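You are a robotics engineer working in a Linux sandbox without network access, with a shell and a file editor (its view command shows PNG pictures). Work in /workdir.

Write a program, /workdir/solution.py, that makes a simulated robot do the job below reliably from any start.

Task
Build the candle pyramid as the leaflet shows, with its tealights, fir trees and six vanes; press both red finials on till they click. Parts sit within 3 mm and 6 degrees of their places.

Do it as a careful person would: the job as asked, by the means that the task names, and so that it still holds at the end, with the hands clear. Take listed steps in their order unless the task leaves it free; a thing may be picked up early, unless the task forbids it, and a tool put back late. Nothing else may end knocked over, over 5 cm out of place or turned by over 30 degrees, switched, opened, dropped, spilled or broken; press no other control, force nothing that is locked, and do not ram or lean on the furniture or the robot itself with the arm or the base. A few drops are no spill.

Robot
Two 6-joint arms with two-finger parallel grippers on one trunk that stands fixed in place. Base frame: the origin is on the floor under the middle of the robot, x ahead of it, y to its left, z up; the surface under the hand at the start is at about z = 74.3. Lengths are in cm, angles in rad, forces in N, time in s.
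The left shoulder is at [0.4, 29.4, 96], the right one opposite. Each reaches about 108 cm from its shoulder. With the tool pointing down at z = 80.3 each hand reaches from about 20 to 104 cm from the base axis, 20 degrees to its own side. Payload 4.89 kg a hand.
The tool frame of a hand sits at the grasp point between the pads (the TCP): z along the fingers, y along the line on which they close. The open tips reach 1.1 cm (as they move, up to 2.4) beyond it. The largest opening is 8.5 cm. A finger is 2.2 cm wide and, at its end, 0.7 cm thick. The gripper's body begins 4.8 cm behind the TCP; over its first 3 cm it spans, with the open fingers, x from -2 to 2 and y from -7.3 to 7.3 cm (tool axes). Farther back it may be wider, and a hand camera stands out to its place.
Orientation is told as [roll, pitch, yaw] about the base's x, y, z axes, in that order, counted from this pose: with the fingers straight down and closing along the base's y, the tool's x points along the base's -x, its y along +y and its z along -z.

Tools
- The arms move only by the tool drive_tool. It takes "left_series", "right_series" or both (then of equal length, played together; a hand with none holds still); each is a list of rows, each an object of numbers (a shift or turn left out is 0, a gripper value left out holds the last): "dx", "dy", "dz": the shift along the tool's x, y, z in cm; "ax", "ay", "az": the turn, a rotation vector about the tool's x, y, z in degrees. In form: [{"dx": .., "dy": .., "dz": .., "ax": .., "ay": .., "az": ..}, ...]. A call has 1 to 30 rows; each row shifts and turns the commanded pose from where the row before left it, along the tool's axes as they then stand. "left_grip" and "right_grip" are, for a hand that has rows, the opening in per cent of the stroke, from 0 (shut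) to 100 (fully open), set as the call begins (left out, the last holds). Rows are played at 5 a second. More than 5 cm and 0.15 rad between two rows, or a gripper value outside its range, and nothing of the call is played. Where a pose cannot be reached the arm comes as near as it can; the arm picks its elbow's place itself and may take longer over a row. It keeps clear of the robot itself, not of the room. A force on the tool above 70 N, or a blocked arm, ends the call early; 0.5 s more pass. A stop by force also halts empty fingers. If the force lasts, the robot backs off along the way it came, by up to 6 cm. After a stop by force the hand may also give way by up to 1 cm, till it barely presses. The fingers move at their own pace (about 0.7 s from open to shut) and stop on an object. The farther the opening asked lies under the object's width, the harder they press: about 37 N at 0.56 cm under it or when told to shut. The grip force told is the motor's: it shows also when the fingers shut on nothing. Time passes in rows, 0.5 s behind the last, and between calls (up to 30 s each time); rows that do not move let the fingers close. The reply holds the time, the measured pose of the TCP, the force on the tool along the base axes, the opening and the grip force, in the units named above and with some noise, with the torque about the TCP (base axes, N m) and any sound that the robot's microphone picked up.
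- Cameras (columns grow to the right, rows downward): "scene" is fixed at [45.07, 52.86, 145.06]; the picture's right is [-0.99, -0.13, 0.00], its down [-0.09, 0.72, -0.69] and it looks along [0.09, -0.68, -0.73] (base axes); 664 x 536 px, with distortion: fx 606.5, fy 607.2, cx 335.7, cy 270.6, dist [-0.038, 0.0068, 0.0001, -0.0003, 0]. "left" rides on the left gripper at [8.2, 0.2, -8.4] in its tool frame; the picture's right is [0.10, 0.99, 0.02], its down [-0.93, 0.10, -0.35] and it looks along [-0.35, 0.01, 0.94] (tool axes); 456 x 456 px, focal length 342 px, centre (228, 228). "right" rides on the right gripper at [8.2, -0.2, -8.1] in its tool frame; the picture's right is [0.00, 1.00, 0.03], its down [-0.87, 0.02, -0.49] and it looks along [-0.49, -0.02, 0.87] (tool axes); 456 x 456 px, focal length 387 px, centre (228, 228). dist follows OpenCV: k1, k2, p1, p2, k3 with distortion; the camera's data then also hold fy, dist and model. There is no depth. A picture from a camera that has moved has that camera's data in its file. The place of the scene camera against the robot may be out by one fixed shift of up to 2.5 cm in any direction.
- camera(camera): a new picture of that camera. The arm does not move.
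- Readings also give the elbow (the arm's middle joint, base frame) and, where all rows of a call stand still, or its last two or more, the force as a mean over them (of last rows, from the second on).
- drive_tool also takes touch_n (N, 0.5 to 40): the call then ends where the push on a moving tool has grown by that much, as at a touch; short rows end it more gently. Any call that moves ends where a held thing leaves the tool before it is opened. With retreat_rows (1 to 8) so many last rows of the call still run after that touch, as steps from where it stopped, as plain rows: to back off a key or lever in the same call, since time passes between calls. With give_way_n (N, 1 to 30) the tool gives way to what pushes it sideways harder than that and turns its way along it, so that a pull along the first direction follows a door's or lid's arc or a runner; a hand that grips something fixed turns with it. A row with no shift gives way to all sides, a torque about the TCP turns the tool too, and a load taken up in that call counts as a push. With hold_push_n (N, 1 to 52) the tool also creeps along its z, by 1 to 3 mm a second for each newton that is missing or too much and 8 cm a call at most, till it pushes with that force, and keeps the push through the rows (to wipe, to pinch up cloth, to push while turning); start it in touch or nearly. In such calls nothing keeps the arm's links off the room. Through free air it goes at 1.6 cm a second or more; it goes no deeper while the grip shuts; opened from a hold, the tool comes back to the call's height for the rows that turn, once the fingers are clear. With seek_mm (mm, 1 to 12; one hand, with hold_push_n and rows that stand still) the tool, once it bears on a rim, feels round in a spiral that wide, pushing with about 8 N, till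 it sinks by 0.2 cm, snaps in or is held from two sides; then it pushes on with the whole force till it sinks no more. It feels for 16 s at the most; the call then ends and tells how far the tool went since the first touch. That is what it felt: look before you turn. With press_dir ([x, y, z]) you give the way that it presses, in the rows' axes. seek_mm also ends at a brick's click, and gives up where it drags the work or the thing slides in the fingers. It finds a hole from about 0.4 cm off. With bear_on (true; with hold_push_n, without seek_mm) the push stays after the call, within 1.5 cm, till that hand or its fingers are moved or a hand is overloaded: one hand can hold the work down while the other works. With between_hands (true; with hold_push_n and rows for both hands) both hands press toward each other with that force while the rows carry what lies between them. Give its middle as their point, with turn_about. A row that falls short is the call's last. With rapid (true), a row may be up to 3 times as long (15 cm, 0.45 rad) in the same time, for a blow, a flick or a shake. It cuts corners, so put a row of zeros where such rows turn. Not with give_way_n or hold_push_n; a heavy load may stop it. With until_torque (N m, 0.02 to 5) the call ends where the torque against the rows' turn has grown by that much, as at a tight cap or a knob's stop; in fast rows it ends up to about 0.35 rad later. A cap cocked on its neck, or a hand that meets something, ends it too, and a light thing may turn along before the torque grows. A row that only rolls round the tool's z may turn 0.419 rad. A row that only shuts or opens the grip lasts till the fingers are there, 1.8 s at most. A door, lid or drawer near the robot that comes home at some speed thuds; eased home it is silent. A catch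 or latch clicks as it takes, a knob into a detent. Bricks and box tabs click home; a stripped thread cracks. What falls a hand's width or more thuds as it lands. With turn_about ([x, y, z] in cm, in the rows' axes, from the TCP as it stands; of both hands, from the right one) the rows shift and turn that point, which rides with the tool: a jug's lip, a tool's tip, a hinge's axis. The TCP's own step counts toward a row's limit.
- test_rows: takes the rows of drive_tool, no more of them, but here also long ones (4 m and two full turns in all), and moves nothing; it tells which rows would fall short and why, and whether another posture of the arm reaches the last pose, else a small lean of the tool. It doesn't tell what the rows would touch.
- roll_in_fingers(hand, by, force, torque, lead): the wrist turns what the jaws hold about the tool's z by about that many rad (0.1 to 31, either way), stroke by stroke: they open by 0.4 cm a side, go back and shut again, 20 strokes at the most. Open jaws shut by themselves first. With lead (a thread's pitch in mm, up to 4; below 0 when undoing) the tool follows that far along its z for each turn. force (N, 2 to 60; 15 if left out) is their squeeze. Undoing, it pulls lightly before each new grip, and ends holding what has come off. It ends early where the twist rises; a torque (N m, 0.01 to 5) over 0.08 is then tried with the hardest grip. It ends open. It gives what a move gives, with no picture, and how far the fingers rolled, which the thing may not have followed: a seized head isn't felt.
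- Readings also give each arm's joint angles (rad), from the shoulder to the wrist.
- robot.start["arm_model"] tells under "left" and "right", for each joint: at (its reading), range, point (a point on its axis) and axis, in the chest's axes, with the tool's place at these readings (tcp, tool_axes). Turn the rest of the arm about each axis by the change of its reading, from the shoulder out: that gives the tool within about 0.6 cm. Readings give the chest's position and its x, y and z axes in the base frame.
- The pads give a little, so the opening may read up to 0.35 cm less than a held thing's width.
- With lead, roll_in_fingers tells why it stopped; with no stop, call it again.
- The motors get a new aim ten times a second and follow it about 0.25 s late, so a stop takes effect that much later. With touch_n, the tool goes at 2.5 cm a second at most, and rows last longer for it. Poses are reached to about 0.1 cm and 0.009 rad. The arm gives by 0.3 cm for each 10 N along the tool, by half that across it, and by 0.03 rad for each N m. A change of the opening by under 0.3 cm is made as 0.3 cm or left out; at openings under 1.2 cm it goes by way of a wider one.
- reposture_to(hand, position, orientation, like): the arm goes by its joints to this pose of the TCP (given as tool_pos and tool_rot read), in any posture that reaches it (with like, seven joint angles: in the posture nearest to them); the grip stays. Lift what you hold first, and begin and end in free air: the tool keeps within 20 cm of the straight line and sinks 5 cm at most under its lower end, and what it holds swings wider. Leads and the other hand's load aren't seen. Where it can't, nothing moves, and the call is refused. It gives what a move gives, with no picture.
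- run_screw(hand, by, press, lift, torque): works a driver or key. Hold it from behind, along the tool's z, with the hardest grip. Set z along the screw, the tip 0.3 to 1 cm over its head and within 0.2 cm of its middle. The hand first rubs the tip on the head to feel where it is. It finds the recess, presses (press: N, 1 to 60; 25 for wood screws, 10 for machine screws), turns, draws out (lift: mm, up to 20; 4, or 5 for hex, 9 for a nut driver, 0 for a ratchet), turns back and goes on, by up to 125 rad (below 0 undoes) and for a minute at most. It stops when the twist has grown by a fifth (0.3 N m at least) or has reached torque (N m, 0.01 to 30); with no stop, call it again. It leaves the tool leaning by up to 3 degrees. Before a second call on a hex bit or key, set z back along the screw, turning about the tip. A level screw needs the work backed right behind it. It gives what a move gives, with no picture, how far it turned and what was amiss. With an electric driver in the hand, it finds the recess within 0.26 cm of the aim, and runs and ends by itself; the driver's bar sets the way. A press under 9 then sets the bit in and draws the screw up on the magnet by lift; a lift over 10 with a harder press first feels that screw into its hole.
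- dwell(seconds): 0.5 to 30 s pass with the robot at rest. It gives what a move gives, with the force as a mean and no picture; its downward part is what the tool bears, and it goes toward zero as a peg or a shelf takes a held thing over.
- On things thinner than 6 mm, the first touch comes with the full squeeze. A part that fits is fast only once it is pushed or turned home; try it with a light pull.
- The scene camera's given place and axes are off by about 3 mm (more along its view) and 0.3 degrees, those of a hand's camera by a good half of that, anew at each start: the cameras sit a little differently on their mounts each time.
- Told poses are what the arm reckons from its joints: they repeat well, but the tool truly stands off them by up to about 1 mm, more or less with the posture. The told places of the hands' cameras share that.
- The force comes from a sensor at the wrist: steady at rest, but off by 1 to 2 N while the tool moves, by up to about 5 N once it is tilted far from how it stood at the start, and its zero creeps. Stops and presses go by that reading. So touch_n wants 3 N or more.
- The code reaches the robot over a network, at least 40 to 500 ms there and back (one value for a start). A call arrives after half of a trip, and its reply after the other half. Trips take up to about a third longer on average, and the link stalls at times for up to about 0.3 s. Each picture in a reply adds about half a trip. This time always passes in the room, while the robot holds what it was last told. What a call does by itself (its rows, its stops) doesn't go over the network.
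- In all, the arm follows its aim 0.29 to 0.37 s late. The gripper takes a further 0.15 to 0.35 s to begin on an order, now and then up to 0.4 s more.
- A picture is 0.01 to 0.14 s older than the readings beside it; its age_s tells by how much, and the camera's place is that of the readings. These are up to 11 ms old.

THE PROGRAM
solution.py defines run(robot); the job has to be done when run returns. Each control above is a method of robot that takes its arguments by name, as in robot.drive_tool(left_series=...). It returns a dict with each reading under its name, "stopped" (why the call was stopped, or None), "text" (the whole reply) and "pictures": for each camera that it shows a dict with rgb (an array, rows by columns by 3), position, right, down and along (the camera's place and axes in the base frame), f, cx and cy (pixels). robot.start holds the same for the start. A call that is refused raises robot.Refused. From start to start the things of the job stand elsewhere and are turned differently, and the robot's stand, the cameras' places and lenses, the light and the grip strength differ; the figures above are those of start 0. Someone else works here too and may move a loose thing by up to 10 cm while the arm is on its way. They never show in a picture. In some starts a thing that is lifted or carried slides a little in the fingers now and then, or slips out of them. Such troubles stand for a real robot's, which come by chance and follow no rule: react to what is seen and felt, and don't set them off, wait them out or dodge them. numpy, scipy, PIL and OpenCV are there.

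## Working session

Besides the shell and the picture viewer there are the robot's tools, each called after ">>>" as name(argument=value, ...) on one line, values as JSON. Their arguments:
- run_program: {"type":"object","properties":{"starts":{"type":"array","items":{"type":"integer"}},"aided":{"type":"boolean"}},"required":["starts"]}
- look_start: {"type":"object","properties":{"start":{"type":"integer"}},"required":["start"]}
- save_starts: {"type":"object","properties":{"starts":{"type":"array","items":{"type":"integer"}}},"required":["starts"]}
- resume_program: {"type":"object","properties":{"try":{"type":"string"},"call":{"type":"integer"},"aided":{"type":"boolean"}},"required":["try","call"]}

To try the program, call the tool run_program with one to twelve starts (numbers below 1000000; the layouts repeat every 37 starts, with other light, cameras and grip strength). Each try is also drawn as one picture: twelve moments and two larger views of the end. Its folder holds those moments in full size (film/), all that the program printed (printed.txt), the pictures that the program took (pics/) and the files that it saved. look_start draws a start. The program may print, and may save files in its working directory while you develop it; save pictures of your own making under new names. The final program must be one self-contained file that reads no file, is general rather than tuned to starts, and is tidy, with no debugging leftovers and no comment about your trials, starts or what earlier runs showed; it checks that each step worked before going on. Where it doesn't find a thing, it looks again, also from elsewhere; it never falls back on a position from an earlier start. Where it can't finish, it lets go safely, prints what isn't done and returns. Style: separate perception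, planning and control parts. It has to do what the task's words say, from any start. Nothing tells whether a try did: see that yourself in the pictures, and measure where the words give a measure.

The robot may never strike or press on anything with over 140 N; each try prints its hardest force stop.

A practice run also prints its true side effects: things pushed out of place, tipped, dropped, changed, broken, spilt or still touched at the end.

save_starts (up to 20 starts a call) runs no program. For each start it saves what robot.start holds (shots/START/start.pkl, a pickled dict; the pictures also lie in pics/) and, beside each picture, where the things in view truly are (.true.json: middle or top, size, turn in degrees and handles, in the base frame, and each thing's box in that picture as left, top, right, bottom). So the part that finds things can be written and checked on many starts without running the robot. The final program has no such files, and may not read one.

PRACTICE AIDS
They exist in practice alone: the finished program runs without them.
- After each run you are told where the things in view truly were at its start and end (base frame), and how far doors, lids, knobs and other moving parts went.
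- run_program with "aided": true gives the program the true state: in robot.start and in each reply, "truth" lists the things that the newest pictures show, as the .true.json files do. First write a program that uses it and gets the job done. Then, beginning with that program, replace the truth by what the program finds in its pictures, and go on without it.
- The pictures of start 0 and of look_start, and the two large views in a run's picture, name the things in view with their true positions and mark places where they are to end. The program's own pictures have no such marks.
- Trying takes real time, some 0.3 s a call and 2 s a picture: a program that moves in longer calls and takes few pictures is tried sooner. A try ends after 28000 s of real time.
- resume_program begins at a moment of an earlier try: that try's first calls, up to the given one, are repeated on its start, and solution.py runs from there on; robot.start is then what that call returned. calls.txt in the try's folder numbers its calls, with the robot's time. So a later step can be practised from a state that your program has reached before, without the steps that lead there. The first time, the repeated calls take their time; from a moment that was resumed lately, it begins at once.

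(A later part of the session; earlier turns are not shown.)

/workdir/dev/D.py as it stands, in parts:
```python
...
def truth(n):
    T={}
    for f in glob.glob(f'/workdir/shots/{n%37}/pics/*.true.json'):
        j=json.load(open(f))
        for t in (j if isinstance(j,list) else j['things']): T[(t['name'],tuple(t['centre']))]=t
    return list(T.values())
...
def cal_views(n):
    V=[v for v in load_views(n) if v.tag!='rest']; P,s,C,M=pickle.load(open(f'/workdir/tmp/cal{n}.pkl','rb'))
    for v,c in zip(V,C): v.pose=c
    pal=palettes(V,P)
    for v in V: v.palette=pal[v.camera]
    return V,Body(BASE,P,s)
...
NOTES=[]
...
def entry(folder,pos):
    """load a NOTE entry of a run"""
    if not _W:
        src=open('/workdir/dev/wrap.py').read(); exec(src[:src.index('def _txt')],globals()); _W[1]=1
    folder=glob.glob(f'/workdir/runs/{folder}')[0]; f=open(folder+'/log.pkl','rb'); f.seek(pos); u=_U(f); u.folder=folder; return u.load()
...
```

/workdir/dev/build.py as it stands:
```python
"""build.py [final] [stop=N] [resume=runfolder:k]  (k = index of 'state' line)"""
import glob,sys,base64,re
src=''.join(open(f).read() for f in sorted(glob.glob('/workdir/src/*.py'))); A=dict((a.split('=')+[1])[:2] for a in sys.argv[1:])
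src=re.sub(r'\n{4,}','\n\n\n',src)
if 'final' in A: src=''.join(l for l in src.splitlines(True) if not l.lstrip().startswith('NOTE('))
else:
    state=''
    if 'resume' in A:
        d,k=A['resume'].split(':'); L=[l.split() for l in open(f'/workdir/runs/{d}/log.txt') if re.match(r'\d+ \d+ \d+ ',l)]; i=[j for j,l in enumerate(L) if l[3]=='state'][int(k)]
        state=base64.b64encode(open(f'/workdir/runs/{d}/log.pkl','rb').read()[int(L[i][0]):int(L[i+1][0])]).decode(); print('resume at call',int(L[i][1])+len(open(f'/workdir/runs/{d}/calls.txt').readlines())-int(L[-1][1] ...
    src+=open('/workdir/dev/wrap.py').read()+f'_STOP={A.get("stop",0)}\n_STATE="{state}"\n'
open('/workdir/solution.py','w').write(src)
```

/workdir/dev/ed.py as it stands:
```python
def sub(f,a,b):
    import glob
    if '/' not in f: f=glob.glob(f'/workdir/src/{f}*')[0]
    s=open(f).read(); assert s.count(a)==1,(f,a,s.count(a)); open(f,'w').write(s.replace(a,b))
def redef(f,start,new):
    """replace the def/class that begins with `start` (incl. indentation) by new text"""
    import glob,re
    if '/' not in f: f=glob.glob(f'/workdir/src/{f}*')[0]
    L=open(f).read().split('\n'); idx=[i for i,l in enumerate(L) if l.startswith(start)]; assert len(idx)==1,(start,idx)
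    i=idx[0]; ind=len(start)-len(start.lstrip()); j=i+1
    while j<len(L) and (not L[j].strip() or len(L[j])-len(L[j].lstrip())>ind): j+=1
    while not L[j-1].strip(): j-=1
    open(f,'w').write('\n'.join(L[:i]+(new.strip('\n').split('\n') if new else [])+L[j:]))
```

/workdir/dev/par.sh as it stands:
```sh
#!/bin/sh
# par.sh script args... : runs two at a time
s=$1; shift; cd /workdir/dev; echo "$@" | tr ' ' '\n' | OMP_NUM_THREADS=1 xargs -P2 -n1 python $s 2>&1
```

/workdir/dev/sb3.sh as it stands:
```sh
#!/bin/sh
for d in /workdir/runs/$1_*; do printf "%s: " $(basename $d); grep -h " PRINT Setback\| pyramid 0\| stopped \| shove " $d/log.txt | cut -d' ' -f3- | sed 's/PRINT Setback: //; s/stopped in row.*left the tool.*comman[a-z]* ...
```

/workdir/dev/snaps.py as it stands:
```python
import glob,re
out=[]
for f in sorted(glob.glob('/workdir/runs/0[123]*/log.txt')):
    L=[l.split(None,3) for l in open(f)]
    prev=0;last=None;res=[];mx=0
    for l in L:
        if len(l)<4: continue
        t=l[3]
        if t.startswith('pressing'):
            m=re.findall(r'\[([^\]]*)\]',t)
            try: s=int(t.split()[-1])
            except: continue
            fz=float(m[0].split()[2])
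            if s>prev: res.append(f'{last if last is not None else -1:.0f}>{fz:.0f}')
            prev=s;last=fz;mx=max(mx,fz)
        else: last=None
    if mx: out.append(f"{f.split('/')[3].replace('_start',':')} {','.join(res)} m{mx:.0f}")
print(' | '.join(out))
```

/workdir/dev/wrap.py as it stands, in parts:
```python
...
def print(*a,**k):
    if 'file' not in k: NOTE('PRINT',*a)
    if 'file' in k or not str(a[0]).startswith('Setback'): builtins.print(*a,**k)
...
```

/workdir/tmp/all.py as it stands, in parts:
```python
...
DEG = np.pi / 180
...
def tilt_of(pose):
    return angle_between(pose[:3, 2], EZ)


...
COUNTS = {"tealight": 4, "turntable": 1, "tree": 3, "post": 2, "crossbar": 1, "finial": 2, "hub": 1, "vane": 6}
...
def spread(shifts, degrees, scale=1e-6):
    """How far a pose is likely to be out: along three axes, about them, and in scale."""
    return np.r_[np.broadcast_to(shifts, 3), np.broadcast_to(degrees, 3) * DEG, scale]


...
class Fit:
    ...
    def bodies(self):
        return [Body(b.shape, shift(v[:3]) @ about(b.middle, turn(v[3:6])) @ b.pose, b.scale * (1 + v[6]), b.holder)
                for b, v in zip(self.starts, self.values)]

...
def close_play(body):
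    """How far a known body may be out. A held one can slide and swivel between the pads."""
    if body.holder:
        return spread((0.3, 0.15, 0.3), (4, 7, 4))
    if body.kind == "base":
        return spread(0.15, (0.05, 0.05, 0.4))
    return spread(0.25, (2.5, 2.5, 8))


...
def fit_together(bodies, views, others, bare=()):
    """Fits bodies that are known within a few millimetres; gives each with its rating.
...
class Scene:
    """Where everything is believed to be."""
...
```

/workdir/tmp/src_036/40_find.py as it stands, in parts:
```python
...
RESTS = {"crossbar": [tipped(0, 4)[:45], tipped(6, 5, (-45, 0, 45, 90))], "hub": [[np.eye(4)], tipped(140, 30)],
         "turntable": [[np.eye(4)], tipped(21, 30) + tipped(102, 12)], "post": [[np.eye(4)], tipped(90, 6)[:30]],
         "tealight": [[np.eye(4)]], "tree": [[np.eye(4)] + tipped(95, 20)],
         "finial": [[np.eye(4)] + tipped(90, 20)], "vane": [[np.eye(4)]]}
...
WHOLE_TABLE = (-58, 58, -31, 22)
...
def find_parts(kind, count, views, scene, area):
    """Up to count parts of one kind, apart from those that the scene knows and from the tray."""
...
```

```bash
cd /workdir/dev && sed -n '/^def find_parts/,/^def /p;/^def seeds/,/^def /p' ../src/40_find.py; cat > q.py <<'E'
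from D import *
import D
if sys.argv[1]=='old': D.ROUND=()
n=12
V,b=cal_views(n); known=[]
for kind in RESTS:
    sc=Scene(b); sc.loose=known; f=find_parts(kind,COUNTS[kind],V,sc,WHOLE_TABLE); known+=f
    if kind=='finial':
        print(sys.argv[1],NOTES[-1],[(x.middle,tilt_of(x.pose)/DEG) for x in f]); break
print([(t['name'],t['centre'],t.get('tilt')) for t in truth(n) if 'fini' in t['name']])
E
./par.sh q.py old new
```

```text
def seeds(kind, evidence, rotations, count):
    """For each likely place of a part, the poses that it may have there."""
    shape = SHAPES[kind]
    if kind == "vane":
        return [blade_guesses(evidence, pose[:3, 3]) for pose in evidence.sweep(probes_of(RED_LUMP), rotations, count)]
    if kind == "post" and len(rotations) == 1:
        return [[pose] for pose in standing_posts(evidence, count)]
    return [[pose @ shift(-evidence.board.scale * shape.middle)]
            for pose in evidence.sweep(probes_of(shape), rotations, count)]


def find_parts(kind, count, views, scene, area):
def find_parts(kind, count, views, scene, area):
    """Up to count parts of one kind, apart from those that the scene knows and from the tray."""
    shape, evidence, found = SHAPES[kind], Evidence(views, scene, area), []
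    known = scene.loose + scene.built() + scene.on_board(KEEP_OUT[-1:])
    for rotations in RESTS[kind]:
        rated = [best_fit([each for pose in poses for each in variants(Body(shape, pose, scene.base.scale))],
                          views, scene.things(), ground=scene) for poses in seeds(kind, evidence, rotations, count + 3)]
        NOTE(kind, np.sort([r for _, r in rated])[::-1].round(2))
        for body, rating in sorted(rated, key=lambda pair: -pair[1]):
            points = body.point(shape.skin[:, :3])
            if (rating > 0.2 and len(found) < count
                    and all((other.distance(points) < 0.1).mean() < 0.15 for other in known + found)):
                found.append(body)
        if len(found) == count:
            break
    return found
old ('finial', array([0.67, 0.24, 0.21, 0.17, 0.15])) [(array([34.503, 18.871, 75.557]), np.float64(92.34932076019828)), (array([24.147, 23.677, 74.732]), np.float64(93.57066342927824))]
[]
new ('finial', array([0.67, 0.23, 0.2 , 0.17, 0.15])) [(array([34.504, 18.869, 75.561]), np.float64(91.16004971426472)), (array([24.148, 23.684, 74.724]), np.float64(93.75037723933164))]
[]
```

>>> run_program(starts=[793,111,223,1001,336,1016])

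```text
start 793: the program ran to its end; ended at 1956 s after 1046 calls; force stops 0; side effects: none; picture: runs/037_start793/film.png
truly, at the start (base frame, cm): red tealight middle [41.1, 7.3, 74.8], turned 38.0 degrees; red tealight middle [45.0, -3.0, 74.8], turned 28.0 degrees; red tealight middle [45.4, -10.5, 74.8], turned 16.0 degrees; red tealight middle [43.2, -17.4, 74.8], turned 27.0 degrees; turntable with spindle middle [57.4, 14.1, 83.8], turned -81.0 degrees; green fir tree middle [49.1, 13.6, 77.0], turned 9.0 degrees; green fir tree middle [43.9, 15.7, 77.0], turned 101.0 degrees; green fir tree middle [37.2, 20.6, 77.0], turned -50.0 degrees; turned post middle [56.1, 22.4, 81.6], turned -81.0 degrees; turned post middle [55.2, 27.9, 81.6], turned -81.0 degrees; brown crossbar middle [37.6, -9.2, 75.3], turned -81.0 degrees; slotted vane hub middle [64.3, -24.4, 75.9], turned -81.0 degrees; wooden vane middle [41.8, -28.4, 75.7], turned -81.0 degrees; wooden vane middle [43.6, -39.9, 75.7], turned -81.0 degrees; wooden vane middle [49.0, -27.3, 75.7], turned -81.0 degrees; wooden vane middle [55.2, -49.1, 74.2], turned 105.0 degrees
truly, at the end (base frame, cm): red tealight middle [52.9, -12.6, 76.7], turned 23.0 degrees; red tealight middle [51.2, -1.3, 76.7], turned -32.0 degrees; red tealight middle [62.4, -11.2, 76.7], turned -16.0 degrees; red tealight middle [60.6, 0.2, 76.7], turned 57.0 degrees; turntable with spindle middle [56.8, -6.3, 84.7], turned -127.0 degrees; green fir tree middle [54.7, -4.7, 79.6], turned -22.0 degrees; green fir tree middle [56.4, -8.8, 79.6], turned 143.0 degrees; green fir tree middle [59.3, -5.2, 79.6], turned 114.0 degrees; turned post middle [55.3, 3.0, 82.1], turned -116.0 degrees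; turned post middle [58.2, -15.5, 82.1], turned -117.0 degrees; brown crossbar middle [56.8, -6.3, 88.0], turned -81.0 degrees; slotted vane hub middle [56.8, -6.2, 94.1], turned 21.0 degrees; wooden vane middle [51.4, -8.3, 93.7], turned -159.0 degrees; wooden vane middle [52.3, -2.6, 93.7], turned 141.0 degrees; wooden vane middle [55.9, -11.9, 93.8], turned -99.0 degrees; wooden vane middle [57.7, -0.5, 93.7], turned 81.0 degrees
The pyramid is built.

start 111: the program ran to its end; ended at 2048 s after 989 calls; force stops 0; side effects: none; picture: runs/037_start111/film.png
truly, at the start (base frame, cm): red tealight middle [46.3, -0.4, 76.0], turned 83.0 degrees; red tealight middle [45.8, -12.3, 76.0], turned -39.0 degrees; red tealight middle [32.9, -15.3, 75.8], turned -91.0 degrees; red tealight middle [43.6, -20.0, 76.0], turned -131.0 degrees; turntable with spindle middle [65.3, 2.6, 85.5], turned -99.0 degrees; green fir tree middle [54.0, -1.9, 78.3], turned -176.0 degrees; green fir tree middle [47.4, 5.4, 78.3], turned -21.0 degrees; green fir tree middle [62.7, 13.1, 78.3], turned -169.0 degrees; turned post middle [66.7, 11.3, 83.2], turned -129.0 degrees; turned post middle [67.6, 17.1, 83.2], turned -99.0 degrees; brown crossbar middle [38.4, -12.5, 76.6], turned 90.0 degrees; slotted vane hub middle [59.5, -38.1, 77.2], turned -99.0 degrees; wooden vane middle [32.5, -32.6, 75.6], turned -45.0 degrees; wooden vane middle [39.7, -56.1, 75.9], turned 165.0 degrees; wooden vane middle [34.7, -46.7, 76.6], turned 83.0 degrees; wooden vane middle [42.1, -36.5, 76.1], turned -74.0 degrees
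truly, at the end (base frame, cm): red tealight middle [52.0, -22.6, 78.0], turned 53.0 degrees; red tealight middle [61.8, -24.3, 78.0], turned -69.0 degrees; red tealight middle [54.0, -10.8, 78.0], turned -109.0 degrees; red tealight middle [63.9, -12.4, 78.0], turned -116.0 degrees; turntable with spindle middle [58.0, -17.6, 86.4], turned -13.0 degrees; green fir tree middle [60.6, -16.7, 81.1], turned -44.0 degrees; green fir tree middle [56.0, -15.7, 81.1], turned -24.0 degrees; green fir tree middle [57.4, -20.2, 81.1], turned -99.0 degrees; turned post middle [59.6, -7.8, 83.7], turned -168.0 degrees; turned post middle [56.4, -27.1, 83.7], turned -123.0 degrees; brown crossbar middle [58.0, -17.5, 89.9], turned 81.0 degrees; slotted vane hub middle [58.0, -17.6, 96.3], turned 146.0 degrees; wooden vane middle [53.0, -14.1, 95.9], turned 146.0 degrees; wooden vane middle [63.4, -14.9, 95.9], turned 26.0 degrees; wooden vane middle [52.5, -20.2, 95.9], turned -154.0 degrees; wooden vane middle [58.4, -11.5, 95.9], turned 86.0 degrees
The pyramid is built.

start 223: the program ran to its end; ended at 1963 s after 1058 calls; force stops 0; side effects: none; picture: runs/037_start223/film.png
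truly, at the start (base frame, cm): red tealight middle [53.6, 4.0, 75.2], turned 7.0 degrees; red tealight middle [56.4, 0.0, 75.2], turned 98.0 degrees; red tealight middle [52.9, -15.8, 75.2], turned 50.0 degrees; turntable with spindle middle [72.5, 14.9, 84.3], turned -93.0 degrees; green fir tree middle [60.5, 10.3, 77.4], turned -165.0 degrees; green fir tree middle [51.9, 9.1, 77.4], turned 48.0 degrees; green fir tree middle [62.4, 33.6, 77.4], turned -126.0 degrees; turned post middle [72.9, 23.4, 82.1], turned -93.0 degrees; turned post middle [73.2, 29.0, 82.1], turned -93.0 degrees; brown crossbar middle [47.6, -5.0, 75.7], turned 92.0 degrees; slotted vane hub middle [69.5, -31.2, 76.3], turned 114.0 degrees; wooden vane middle [43.0, -22.0, 75.2], turned 101.0 degrees; wooden vane middle [46.5, -34.5, 75.5], turned 12.0 degrees; wooden vane middle [56.0, -24.0, 75.4], turned -162.0 degrees; wooden vane middle [44.6, -47.5, 74.8], turned -157.0 degrees; wooden vane middle [62.8, -24.6, 76.1], turned -93.0 degrees
truly, at the end (base frame, cm): red tealight middle [72.0, -11.1, 77.1], turned 7.0 degrees; red tealight middle [63.0, 1.0, 77.1], turned 38.0 degrees; red tealight middle [62.4, -10.7, 77.1], turned -148.0 degrees; red tealight middle [72.7, 0.5, 77.1], turned 64.0 degrees; turntable with spindle middle [67.6, -5.1, 85.2], turned -114.0 degrees; green fir tree middle [69.7, -3.6, 80.0], turned 54.0 degrees; green fir tree middle [67.9, -7.7, 80.0], turned 87.0 degrees; green fir tree middle [65.2, -4.1, 80.0], turned -149.0 degrees; turned post middle [68.1, 4.3, 82.5], turned -127.0 degrees; turned post middle [67.0, -14.5, 82.5], turned -127.0 degrees; brown crossbar middle [67.6, -5.1, 88.5], turned 87.0 degrees; slotted vane hub middle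 [67.6, -5.1, 94.7], turned -145.0 degrees; wooden vane middle [72.9, -7.5, 94.3], turned -25.0 degrees; wooden vane middle [62.8, -8.4, 94.3], turned -145.0 degrees; wooden vane middle [62.3, -2.6, 94.3], turned 155.0 degrees; wooden vane middle [72.4, -1.7, 94.3], turned 35.0 degrees
The pyramid is built.

start 1001: the program ran to its end; ended at 2027 s after 991 calls; force stops 0; side effects: none; picture: runs/037_start1001/film.png
truly, at the start (base frame, cm): red tealight middle [47.9, 14.7, 75.4], turned -58.0 degrees; red tealight middle [45.4, -6.0, 75.4], turned 154.0 degrees; red tealight middle [43.8, -12.7, 75.4], turned 23.0 degrees; red tealight middle [33.8, -5.1, 75.0], turned 2.0 degrees; turntable with spindle middle [64.3, 8.8, 84.8], turned -93.0 degrees; green fir tree middle [44.1, 0.8, 77.7], turned 68.0 degrees; green fir tree middle [57.5, 11.6, 77.7], turned -108.0 degrees; green fir tree middle [66.7, 30.4, 76.8], turned -116.0 degrees; turned post middle [64.8, 17.5, 82.4], turned -52.0 degrees; turned post middle [65.0, 23.2, 82.4], turned -93.0 degrees; brown crossbar middle [38.1, -12.0, 75.9], turned 77.0 degrees; slotted vane hub middle [63.2, -31.7, 76.6], turned -93.0 degrees; wooden vane middle [39.9, -32.0, 75.6], turned -151.0 degrees; wooden vane middle [34.3, -39.1, 74.8], turned -43.0 degrees; wooden vane middle [47.1, -31.3, 76.3], turned -93.0 degrees; wooden vane middle [46.3, -43.6, 75.6], turned 15.0 degrees
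truly, at the end (base frame, cm): red tealight middle [63.9, -17.9, 77.3], turned -73.0 degrees; red tealight middle [54.1, -17.4, 77.3], turned 108.0 degrees; red tealight middle [64.6, -5.9, 77.3], turned 38.0 degrees; red tealight middle [54.8, -5.5, 77.3], turned 33.0 degrees; turntable with spindle middle [59.4, -11.7, 85.6], turned 178.0 degrees; green fir tree middle [57.0, -13.0, 80.4], turned 37.0 degrees; green fir tree middle [61.6, -13.2, 80.4], turned 73.0 degrees; green fir tree middle [59.5, -9.1, 80.4], turned 141.0 degrees; turned post middle [59.9, -2.1, 82.9], turned -85.0 degrees; turned post middle [58.9, -21.3, 82.9], turned -111.0 degrees; brown crossbar middle [59.3, -11.7, 89.0], turned 87.0 degrees; slotted vane hub middle [59.4, -11.7, 95.4], turned 93.0 degrees; wooden vane middle [54.1, -9.0, 95.0], turned 153.0 degrees; wooden vane middle [59.1, -5.7, 95.0], turned 93.0 degrees; wooden vane middle [64.7, -14.5, 95.0], turned -27.0 degrees; wooden vane middle [64.4, -8.5, 95.0], turned 33.0 degrees
The pyramid is built.

start 336: the program ran to its end; ended at 2287 s after 1145 calls; force stops 0; side effects: none; picture: runs/037_start336/film.png
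truly, at the start (base frame, cm): red tealight middle [56.9, 4.7, 76.5], turned 9.0 degrees; red tealight middle [59.6, -4.7, 76.5], turned 16.0 degrees; red tealight middle [48.8, -15.0, 76.0], turned 87.0 degrees; red tealight middle [61.3, -14.3, 76.5], turned 42.0 degrees; turntable with spindle middle [71.6, 17.7, 85.6], turned -78.0 degrees; green fir tree middle [57.1, 14.4, 78.7], turned -64.0 degrees; green fir tree middle [60.4, 18.2, 78.8], turned -78.0 degrees; green fir tree middle [72.3, 35.0, 78.7], turned 18.0 degrees; turned post middle [69.9, 25.9, 83.3], turned -78.0 degrees; turned post middle [68.8, 31.5, 83.3], turned -78.0 degrees; brown crossbar middle [53.3, -6.2, 77.0], turned 109.0 degrees; slotted vane hub middle [86.4, -31.0, 77.6], turned -140.0 degrees; wooden vane middle [57.2, -26.4, 76.7], turned -31.0 degrees; wooden vane middle [73.0, -46.8, 75.9], turned -40.0 degrees; wooden vane middle [65.2, -24.4, 77.3], turned -78.0 degrees; wooden vane middle [67.5, -35.9, 77.3], turned -78.0 degrees
truly, at the end (base frame, cm): red tealight middle [68.5, -9.6, 78.3], turned -21.0 degrees; red tealight middle [77.8, -7.7, 78.3], turned -15.0 degrees; red tealight middle [75.5, 3.8, 78.3], turned 102.0 degrees; red tealight middle [66.1, 1.8, 78.3], turned 88.0 degrees; turntable with spindle middle [72.0, -2.9, 86.4], turned -164.0 degrees; green fir tree middle [71.3, -0.5, 81.3], turned -136.0 degrees; green fir tree middle [70.1, -4.8, 81.3], turned -74.0 degrees; green fir tree middle [74.5, -3.6, 81.3], turned -100.0 degrees; turned post middle [73.9, -12.1, 83.8], turned -112.0 degrees; turned post middle [70.1, 6.3, 83.8], turned -97.0 degrees; brown crossbar middle [72.0, -2.9, 89.8], turned 102.0 degrees; slotted vane hub middle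 [72.0, -3.0, 95.9], turned 42.0 degrees; wooden vane middle [70.8, 2.8, 95.6], turned 102.0 degrees; wooden vane middle [73.2, -8.7, 95.6], turned -78.0 degrees; wooden vane middle [77.5, -4.8, 95.6], turned -18.0 degrees; wooden vane middle [66.5, -1.2, 95.6], turned 162.0 degrees
The pyramid is built.

start 1016: the program ran to its end; ended at 1934 s after 967 calls; force stops 0; side effects: none; picture: runs/037_start1016/film.png
truly, at the start (base frame, cm): red tealight middle [68.8, 12.9, 75.8], turned -43.0 degrees; red tealight middle [71.0, -1.8, 75.8], turned -26.0 degrees; red tealight middle [70.6, -7.5, 75.8], turned -19.0 degrees; red tealight middle [72.5, -12.0, 75.8], turned -82.0 degrees; turntable with spindle middle [86.0, 17.6, 84.8], turned -84.0 degrees; green fir tree middle [75.8, 16.0, 78.0], turned -13.0 degrees; green fir tree middle [75.1, 19.3, 78.1], turned -84.0 degrees; green fir tree middle [81.5, 37.8, 77.2], turned -122.0 degrees; turned post middle [85.2, 25.9, 82.6], turned -131.0 degrees; turned post middle [84.6, 31.4, 82.6], turned -84.0 degrees; brown crossbar middle [65.7, -6.1, 76.4], turned 100.0 degrees; slotted vane hub middle [90.9, -21.1, 77.0], turned -84.0 degrees; wooden vane middle [67.9, -26.7, 76.1], turned 111.0 degrees; wooden vane middle [61.4, -25.9, 75.2], turned 69.0 degrees; wooden vane middle [75.5, -23.1, 76.7], turned -84.0 degrees; wooden vane middle [76.1, -46.0, 75.2], turned 154.0 degrees
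truly, at the end (base frame, cm): red tealight middle [79.0, 2.6, 77.7], turned -88.0 degrees; red tealight middle [89.7, -7.8, 77.7], turned -41.0 degrees; red tealight middle [88.5, 3.5, 77.7], turned -19.0 degrees; red tealight middle [80.2, -8.9, 77.7], turned -7.0 degrees; turntable with spindle middle [84.4, -2.7, 85.7], turned 11.0 degrees; green fir tree middle [86.4, -1.0, 80.6], turned 97.0 degrees; green fir tree middle [81.9, -1.8, 80.6], turned -92.0 degrees; green fir tree middle [84.9, -5.2, 80.6], turned -29.0 degrees; turned post middle [85.3, -11.8, 83.1], turned -156.0 degrees; turned post middle [83.4, 6.6, 83.1], turned -108.0 degrees; brown crossbar middle [84.4, -2.6, 89.0], turned 96.0 degrees; slotted vane hub middle [84.4, -2.7, 95.0], turned -176.0 degrees; wooden vane middle [78.6, -3.1, 94.7], turned -176.0 degrees; wooden vane middle [81.2, 2.1, 94.7], turned 124.0 degrees; wooden vane middle [87.6, -7.5, 94.7], turned -56.0 degrees; wooden vane middle [86.9, 2.5, 94.7], turned 64.0 degrees
The pyramid is built.
```

```bash
cd /workdir && dev/sb3.sh 037; python dev/snaps.py | tr '|' '\n' | grep 037; grep -E "pressing|refit finial|felt|placed finial" runs/037_start793/log.txt | awk '/refit finial/{on=1} on' | cut -d' ' -f2- | cut -c1-120 | awk '/pressing/{n++; if(n%2==0 && $NF==p) next; p=$NF} {print}' | head -60
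```

```text
037_start1001: 1102 a hub is not where it was.|
037_start1016: 
037_start111: 379 the tealight needs another grip.|1384 the hub is not clearly seen in its place.|1402 pyramid 0.62 [0.05 -0.04 -0.00]|1536 the hub is not clearly seen in its place.|1553 pyramid 0.69 [-0.04 -0.01 0.02]|
037_start223: 914 stopped stopped in row 11 (left hand): the held thing left the too|914 a finial slipped out of the fingers.|1058 the hub does not sit in its place.|1108 the turntable is not clearly seen in its place.|1125 pyramid 0.63 [0.11 -0.03 -0.00]|
037_start336: 936 stopped stopped in row 10 (left hand): the held thing left the too|936 a finial slipped out of the fingers.|1356 the fingers met something.|1469 stopped stopped in row 11 (right hand): the held thing left the t|1469 a vane slipped out of the fingers.|1573 stopped stopped in row 12 (left hand): the held thing left the to|1573 a vane slipped out of the fingers.|1865 stopped slide 2.03 0.20|1865 a vane slipped out of the fingers.|2007 shove vane right [72.75 -44.28 76.01] [66.72 -45.55 77.41] [0.20 |2033 no way to take up a vane.|2062 shove vane right [74.88 -43.89 75.98] [68.62 -43.83 77.89] [0.57 |2082 no way to take up a vane.|2118 the fingers met something.|
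037_start793: 110 a tealight is no longer where it was.|1003 the finial needs another grip.|1064 the finial is not over its place.|1105 the finial is not clearly seen in its place.|1124 pyramid 0.65 [0.05 0.04 0.10]|
 037:1001 12>13,10>12 m13 
 037:1016 14>15,14>17 m17 
 037:223 12>15,12>16 m16 
 037:336 11>13,9>11 m13 
 037:793 14>15,14>14 m33
485 898 refit finial 0.32 [-0.34 -0.03 0.04] [-1.12 -0.53 0.00]
498 924 refit finial 0.39 [0.40 -0.02 0.11] [0.67 2.04 0.01] post 0.50 [0.07 0.02 0.06] [-0.01 0.02 -0.00]
500 929 felt True 1.18 0.19 [-0.80 2.70 4.10]
501 930 felt False 1.18 0.18 [-1.10 2.90 6.00]
502 931 pressing [-1.10 2.60 10.10] [-0.06 0.02 -0.06] 0
504 933 pressing [-0.60 2.80 12.90] [0.04 0.00 -0.06] 0
506 935 pressing [-1.20 2.10 15.20] [0.20 0.05 0.01] 0
508 937 pressing [-0.80 2.80 19.90] [0.24 -0.00 0.01] 0
510 939 pressing [-0.70 2.10 25.30] [0.26 0.01 0.00] 0
516 944 refit finial 0.40 [-0.02 0.01 0.08] [0.37 -2.06 -0.00] post 0.50 [-0.02 0.03 -0.01] [0.07 -0.28 0.00]
516 944 placed finial [0.05 0.04 0.14] [0.17 -1.52 -0.00]
531 973 refit finial 0.30 [-0.15 -0.04 0.06] [-0.94 -5.17 -0.01]
563 1043 refit finial 0.45 [-0.23 -0.01 -0.01] [1.06 -9.66 0.01]
573 1062 refit finial 0.39 [0.43 -0.06 0.06] [-1.51 9.33 0.06] post 0.55 [0.16 0.01 0.03] [-0.08 0.19 0.00]
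584 1080 refit finial 0.30 [0.04 0.05 -0.05] [0.23 -1.46 0.03] post 0.53 [-0.00 0.00 -0.01] [-0.02 -0.01 -0.00]
586 1086 felt True 1.34 0.18 [-1.10 3.40 4.00]
587 1087 felt True 1.34 0.18 [-0.90 3.40 3.80]
588 1088 pressing [-1.10 3.20 7.80] [0.04 0.02 -0.02] 0
590 1090 pressing [-0.70 3.50 13.10] [0.15 -0.00 -0.01] 0
592 1092 pressing [-1.10 3.70 16.10] [0.32 -0.02 0.08] 0
594 1094 pressing [-1.80 3.00 24.30] [0.36 -0.01 0.04] 0
596 1096 pressing [-1.30 3.00 32.70] [0.39 -0.05 0.05] 0
601 1100 refit finial 0.41 [-0.00 -0.04 0.18] [-0.02 -0.99 -0.00] post 0.46 [-0.17 0.04 0.08] [0.04 0.39 0.00]
601 1100 placed finial [0.05 -0.03 0.16] [-0.00 -1.33 -0.00]
604 1105 refit finial 0.28 [-0.19 0.00 0.30] [1.27 -2.44 -0.01]
620 1128 refit finial 0.42 [-0.09 -0.10 0.22] [0.69 -0.89 0.00]
623 1136 pressing [0.10 0.10 6.50] [0.01 0.02 0.04] 0
625 1138 pressing [0.00 0.20 12.40] [-0.05 0.00 0.06] 0
627 1140 pressing [-0.20 -0.20 15.20] [-0.10 0.02 0.16] 1
632 1146 refit finial 0.41 [-0.15 -0.07 0.31] [0.66 -1.48 -0.00]
635 1154 pressing [0.30 0.80 7.40] [0.00 -0.01 0.03] 1
637 1155 pressing [0.10 0.70 13.70] [-0.05 -0.01 0.06] 1
638 1156 pressing [-0.20 0.10 13.70] [-0.03 -0.01 0.14] 2
666 1210 felt False 2.61 0.03 [0.00 0.30 2.80]
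719 1309 felt False 1.52 -0.00 [-0.70 3.90 3.00]
774 1414 felt False 1.53 -0.02 [-0.50 3.00 5.10]
841 1542 felt False 1.52 -0.01 [-0.20 1.50 4.60]
897 1660 felt False 1.57 -0.05 [0.20 -2.00 2.10]
967 1814 felt False 1.56 0.03 [-0.90 4.50 3.30]
1022 1918 felt False 1.58 -0.06 [-0.30 3.30 0.30]
1046 1956 refit finial 0.49 [0.18 0.04 -0.31] [-0.19 1.06 -0.00] post 0.53 [0.06 -0.04 -0.02] [-0.07 -0.04 -0.00]
1046 1956 placed finial [-0.02 -0.00 0.03] [0.54 -0.39 0.00]
1046 1956 refit finial 0.43 [0.08 0.15 -0.28] [-0.66 0.72 0.00] post 0.48 [-0.00 0.04 -0.07] [-0.02 0.03 -0.00]
1046 1956 placed finial [0.00 0.00 0.02] [0.05 -0.19 0.00]
```

```bash
cd /workdir && awk '$3>=1005 && $3<=1165' runs/037_start223/log.txt | grep -v -E " route | there | miss |checked" | cut -c1-190; echo; awk '$3>=1330 && $3<=1375' runs/037_start336/log.txt | grep -v -E " route | there | miss |checked" | cut -c1-170;  awk '$3>=1850 && $3<=1870' runs/037_start336/log.txt | grep -v -E " route | there | miss |checked" | cut -c1-170; grep -i slide runs/037_start336/raw.txt | cut -c1-500
```

```text
1275381 563 1011 gripped False 1.64 1.68 57.10 [-0.20 0.40 0.30]
1275615 565 1013 refit hub 0.50 [-0.05 -0.01 -0.07] [0.21 0.57 -0.10]
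1282528 575 1033 refit hub 0.48 [-0.01 -0.01 0.05] [-0.31 -0.35 0.10] turntable 0.51 [-0.11 -0.06 0.01] [-0.04 0.19 -3.01]
1291701 577 1041 felt False 2.63 -0.02 [-0.20 0.40 -0.60]
1291933 581 1044 refit hub 0.55 [0.04 -0.02 0.01] [-0.09 -0.45 -2.84] turntable 0.54 [0.05 -0.10 -0.18] [-3.01 -2.41 -1.26]
1299925 581 1044 placed hub [1.10 -0.13 0.14] [0.40 3.46 0.00]
1300295 590 1058 refit turntable 0.35 [0.11 0.06 0.21] [0.34 0.56 -0.27]
1308861 590 1058 inspected hub 0.48 0.30 0.43
1317346 590 1058 placed hub [0.89 -0.17 -0.08] [0.81 3.21 -0.00]
1317590 590 1058 PRINT Setback: the hub does not sit in its place.
1317742 596 1066 inspected hub 0.56 0.14 0.35
1325305 596 1066 pickup hub right 21.08 1.64 44.78 [66.70 -5.29 96.78]
1334955 604 1084 gripped False 1.64 1.68 55.60 [0.00 0.80 -0.70]
1335189 606 1086 refit hub 0.51 [-0.02 0.02 -0.01] [0.21 -0.02 16.02]
1342102 617 1105 refit hub 0.52 [-0.02 0.01 0.03] [-0.05 -0.09 -2.36] turntable 0.29 [-0.18 0.51 -0.32] [1.97 1.68 4.95]
1351094 618 1108 PRINT Setback: the turntable is not clearly seen in its place.
1351340 631 1125 pyramid 0.63 [0.11 -0.03 -0.00]
1362394 643 1151 refit hub 0.51 [0.02 -0.01 -0.02] [-0.22 -0.08 0.15] turntable 0.57 [-0.06 0.06 0.02] [0.26 0.12 1.94]
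1371567 645 1158 felt False 2.59 0.02 [-0.10 -0.90 2.60]
1371799 649 1161 refit hub 0.50 [0.03 -0.10 -0.01] [-0.04 0.14 -0.09] turntable 0.59 [0.11 -0.03 0.02] [-0.13 -0.10 1.12]
1379791 649 1161 placed hub [0.01 0.02 -0.02] [0.01 -0.10 0.00]
1380035 649 1161 state

1488375 669 1335 refit vane 0.52 [0.19 0.04 -0.17] [3.92 -0.36 0.10]
1497087 675 1350 refit vane 0.35 [-0.04 0.01 -0.04] [0.07 0.01 -0.04]
1506401 677 1356 PRINT Setback: the fingers met something.
1506585 686 1366 refit vane 0.59 [-0.08 -0.09 -0.03] [0.26 6.42 -0.28]
1515297 692 1374 refit vane 0.56 [0.01 0.01 -0.00] [-0.46 -0.03 -0.27]
1958709 930 1863 gripped False 2.94 3.00 24.80 [1.20 0.30 1.10]
1958943 931 1865 stopped stopped in row 5 (left hand): the held thing left the tool; the comman 2.03 0.20
1959059 931 1865 PRINT Setback: a vane slipped out of the fingers.
```

```bash
cd /workdir && cat > dev/q.py <<'E'
import glob,re,numpy as np,collections
T=collections.defaultdict(list);big=[]
for f in sorted(glob.glob('/workdir/runs/0[23]*/log.txt')):
    if int(f.split('/')[3][:3])<26: continue
    for l in open(f):
        w=l.split()
        if len(w)<5: continue
        if w[3]=='placed':
            m=re.findall(r'\[([^\]]*)\]',l); a=np.array(m[1].split(),float); T['placed '+w[4]].append(np.hypot(*a[:2]))
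        if w[3]=='refit':
            for j,(k,r,p,a) in enumerate(re.findall(r'(\w+) (\d\.\d\d) \[([^\]]*)\] \[([^\]]*)\]',l)):
                if j==1:
                    a=np.array(a.split(),float); t=np.hypot(*a[:2]); T['refit '+k].append(t)
                    if t>2 and k!='hub' or t>4: big.append((f.split('/')[3],w[2],w[4],k,r,round(t,1)))
for k,v in sorted(T.items()): print(k,len(v),np.percentile(v,[50,90,99,100]).round(2))
print(big)
E
python dev/q.py; sed -n 1,105p src/45_scene.py
```

```text
placed crossbar 67 [0.41 0.8  1.39 2.13]
placed finial 134 [0.8  2.22 3.11 3.55]
placed hub 79 [0.34 1.37 3.35 3.48]
placed post 138 [0.13 0.27 0.39 0.48]
placed tealight 284 [1.   2.47 3.46 3.73]
placed tree 209 [0.38 0.85 1.92 2.5 ]
placed turntable 70 [0.09 0.15 0.27 0.3 ]
placed vane 394 [2.85 3.48 4.75 5.88]
refit base 872 [0.04 0.11 0.17 0.24]
refit hub 616 [0.38 2.07 2.75 3.58]
refit post 291 [0.12 0.33 0.71 2.4 ]
refit turntable 491 [0.09 0.3  1.96 3.86]
[('028_start25', '894', 'finial', 'post', '0.43', np.float64(2.4)), ('030_start1', '1839', 'hub', 'turntable', '0.71', np.float64(2.5)), ('030_start2', '959', 'crossbar', 'turntable', '0.29', np.float64(2.5)), ('037_start223', '1044', 'hub', 'turntable', '0.54', np.float64(3.9)), ('037_start223', '1105', 'hub', 'turntable', '0.29', np.float64(2.6))]


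@dataclass(eq=False)
class Seat:
    """The place of one part on the body that carries it."""
    kind: str
    carrier: Body
    offset: np.ndarray
    part: Body = None

    @property
    def pose(self):
        pose = self.carrier.pose @ self.offset
        pose[:3, 3] = self.carrier.point(self.offset[:3, 3])
        return pose

    @property
    def depth(self):
        return JOINTS[self.kind][2] * self.carrier.scale

    def perches(self):
        """The part as it would sit here, and as it might be stuck on the way."""
        turns = range(0, 180, 12) if self.kind == "crossbar" else [0]
        heights = [0, self.depth / 2, self.depth] + [-3.4] * (self.kind == "crossbar")
        return [self.part.at(self.pose @ upright(height * EZ, angle * DEG)) for height in heights for angle in turns]

    @property
    def is_met(self):
        """Whether its part sits as it should. A rotor may stand at any turn, and a vane has play in its slot."""
        pose, part = self.pose, self.part
        if self.kind in RIDERS.values():
            there, here = (local(self.carrier.pose, each[:3, 3]) * [1, 1, 0] for each in (pose, part.pose))
            pose = self.carrier.pose @ turn_onto(there, here) @ inverse(self.carrier.pose) @ pose
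        change = inverse(aligned(self.kind, part.pose, pose)) @ part.pose
        NOTE("placed", self.kind, change[:3, 3], turn_vector(change) / DEG)
        play = 1.5 if self.kind == "vane" else 1.0
        return norm(change[:3, 3]) < 0.3 * play and norm(turn_vector(change)) < 6 * DEG * play


class Scene:
    """Where everything is believed to be."""

    def __init__(self, base):
        self.base, self.loose, self.lost, self.seats, self.unseen = base, [], [], [], []
        self.board = Body(BOARD[0], base.pose, base.scale)
        self.holders = self.on_board(BOARD[1:])
        self.add_seats(base)

    def add_seats(self, carrier):
        self.seats += [Seat(kind, carrier, offset) for kind, (on, offsets, _) in JOINTS.items()
                       if on == carrier.kind for offset in offsets]

    def fill(self, seat, part):
        seat.part = part
        self.add_seats(part)

    def empty(self, seat):
        for above in [each for each in self.seats if each.carrier is seat.part]:
            self.empty(above)
            self.seats.remove(above)
        seat.part = None

    def lose(self, part):
        self.loose.remove(part)
        self.lost.append(part)

    def free_seats(self, kind):
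        return [seat for seat in self.seats if seat.kind == kind and not seat.part]

    def lying(self, kind):
        return [part for part in self.loose if part.kind == kind]

    def built(self, kind=None):
        return [seat.part for seat in self.seats if seat.part and kind in (None, seat.kind)]

    def riders(self, carrier):
        """The body and all that is built on it."""
        above = [seat.part for seat in self.seats if seat.carrier is carrier and seat.part]
        return [carrier] + [rider for part in above for rider in self.riders(part)]

    def move(self, body, pose):
        change = pose @ inverse(body.pose)
        for rider in self.riders(body):
            rider.pose = change @ rider.pose

    def move_pyramid(self, pose):
        """Moves the base plate, with each built part squarely in its seat."""
        self.move(self.base, pose)
        for seat in self.seats:
            if seat.part:
                self.move(seat.part, aligned(seat.kind, seat.part.pose, seat.pose))

    def on_board(self, shapes):
        return [Body(shape, self.board.pose, self.board.scale) for shape in shapes]

    def things(self, *without):
        """All that can hide something."""
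        return [body for body in [self.base, *self.holders, *self.loose, *self.built()] if body not in without]

    def furniture(self):
        return [self.board, *self.on_board(KEEP_OUT), Body(TRUNK, np.eye(4))]

    def obstacles(self, *without):
        return self.things(*without) + self.furniture() + self.on_board(self.unseen)
```

```bash
cd /workdir/dev && cat > e.py <<'E'
from ed import *
sub('42','''    return spread(0.25, (2.5, 2.5, 8))
''','''    lean = 0.25 if body.kind in ("turntable", "post") else 2.5
    return spread(0.25, (lean, lean, 8))
''')
E
python e.py; cat > q.py <<'E'
from D import *
for run,t in (('037_start223','1044'),('028_start25','894'),('030_start1','1839'),('030_start2','959')):
  for l in open(f'/workdir/runs/{run}/log.txt'):
    w=l.split()
    if len(w)>4 and w[3]=='refit' and w[2]==t and ('hub' in l and 'turntable' in l or '1839'!=t):
        e=entry(run,int(w[0])); views,bodies,fits,others=e[2],e[3],e[4],e[5]
        new=fit_together(list(bodies),views,others,[])
        print(run,[(b.kind,'start',round(tilt_of(b.pose)/DEG,1),'old',round(o[1],2),round(tilt_of(o[0].pose)/DEG,1),'new',round(n[1],2),round(tilt_of(n[0].pose)/DEG,1)) for b,o,n in zip(bodies,fits,new)][1])
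R=[]
for run in ('037_start223','037_start336','037_start111','037_start1016','036_start449'):
  for l in open(f'/workdir/runs/{run}/log.txt'):
    w=l.split()
    if len(w)>4 and w[3]=='refit' and w[4] in('post','turntable') and 'base' in l:
        e=entry(run,int(w[0])); views,bodies,fits,others=e[2],e[3],e[4],e[5]
        if bodies[0].holder or len(views)!=2: continue
        new=fit_together(list(bodies),views,others,[])
        R.append((tilt_of(bodies[0].pose)/DEG,fits[0][1],new[0][1],tilt_of(fits[0][0].pose)/DEG,tilt_of(new[0][0].pose)/DEG))
print(np.array(R).T.round(2))
E
OMP_NUM_THREADS=1 python q.py 2>&1 | sed 's/np.float64//g'
```

```text
037_start223 ('turntable', 'start', (0.0), 'old', (0.54), (3.8), 'new', (0.51), (0.2))
028_start25 ('post', 'start', (0.3), 'old', (0.43), (2.7), 'new', (0.46), (0.4))
030_start1 ('turntable', 'start', (0.1), 'old', (0.71), (2.4), 'new', (0.69), (0.1))
030_start2 ('turntable', 'start', (0.4), 'old', (0.29), (2.7), 'new', (0.3), (2.2))
[[0.25 0.33 0.32 0.31 0.14 0.18 0.28 0.09 0.07 0.3  0.42 0.25 0.11 0.04 0.34]
 [0.61 0.49 0.51 0.64 0.51 0.45 0.61 0.46 0.45 0.6  0.51 0.49 0.64 0.55 0.49]
 [0.6  0.49 0.51 0.64 0.51 0.45 0.61 0.45 0.45 0.6  0.51 0.5  0.64 0.56 0.5 ]
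 [0.02 0.2  0.04 0.16 0.04 0.16 0.09 0.24 0.14 0.24 0.34 0.07 0.13 0.09 0.18]
 [0.01 0.18 0.04 0.16 0.04 0.15 0.09 0.22 0.13 0.23 0.34 0.08 0.13 0.09 0.18]]
```

```bash
cd /workdir && python dev/build.py
```

```text
(no output)
```

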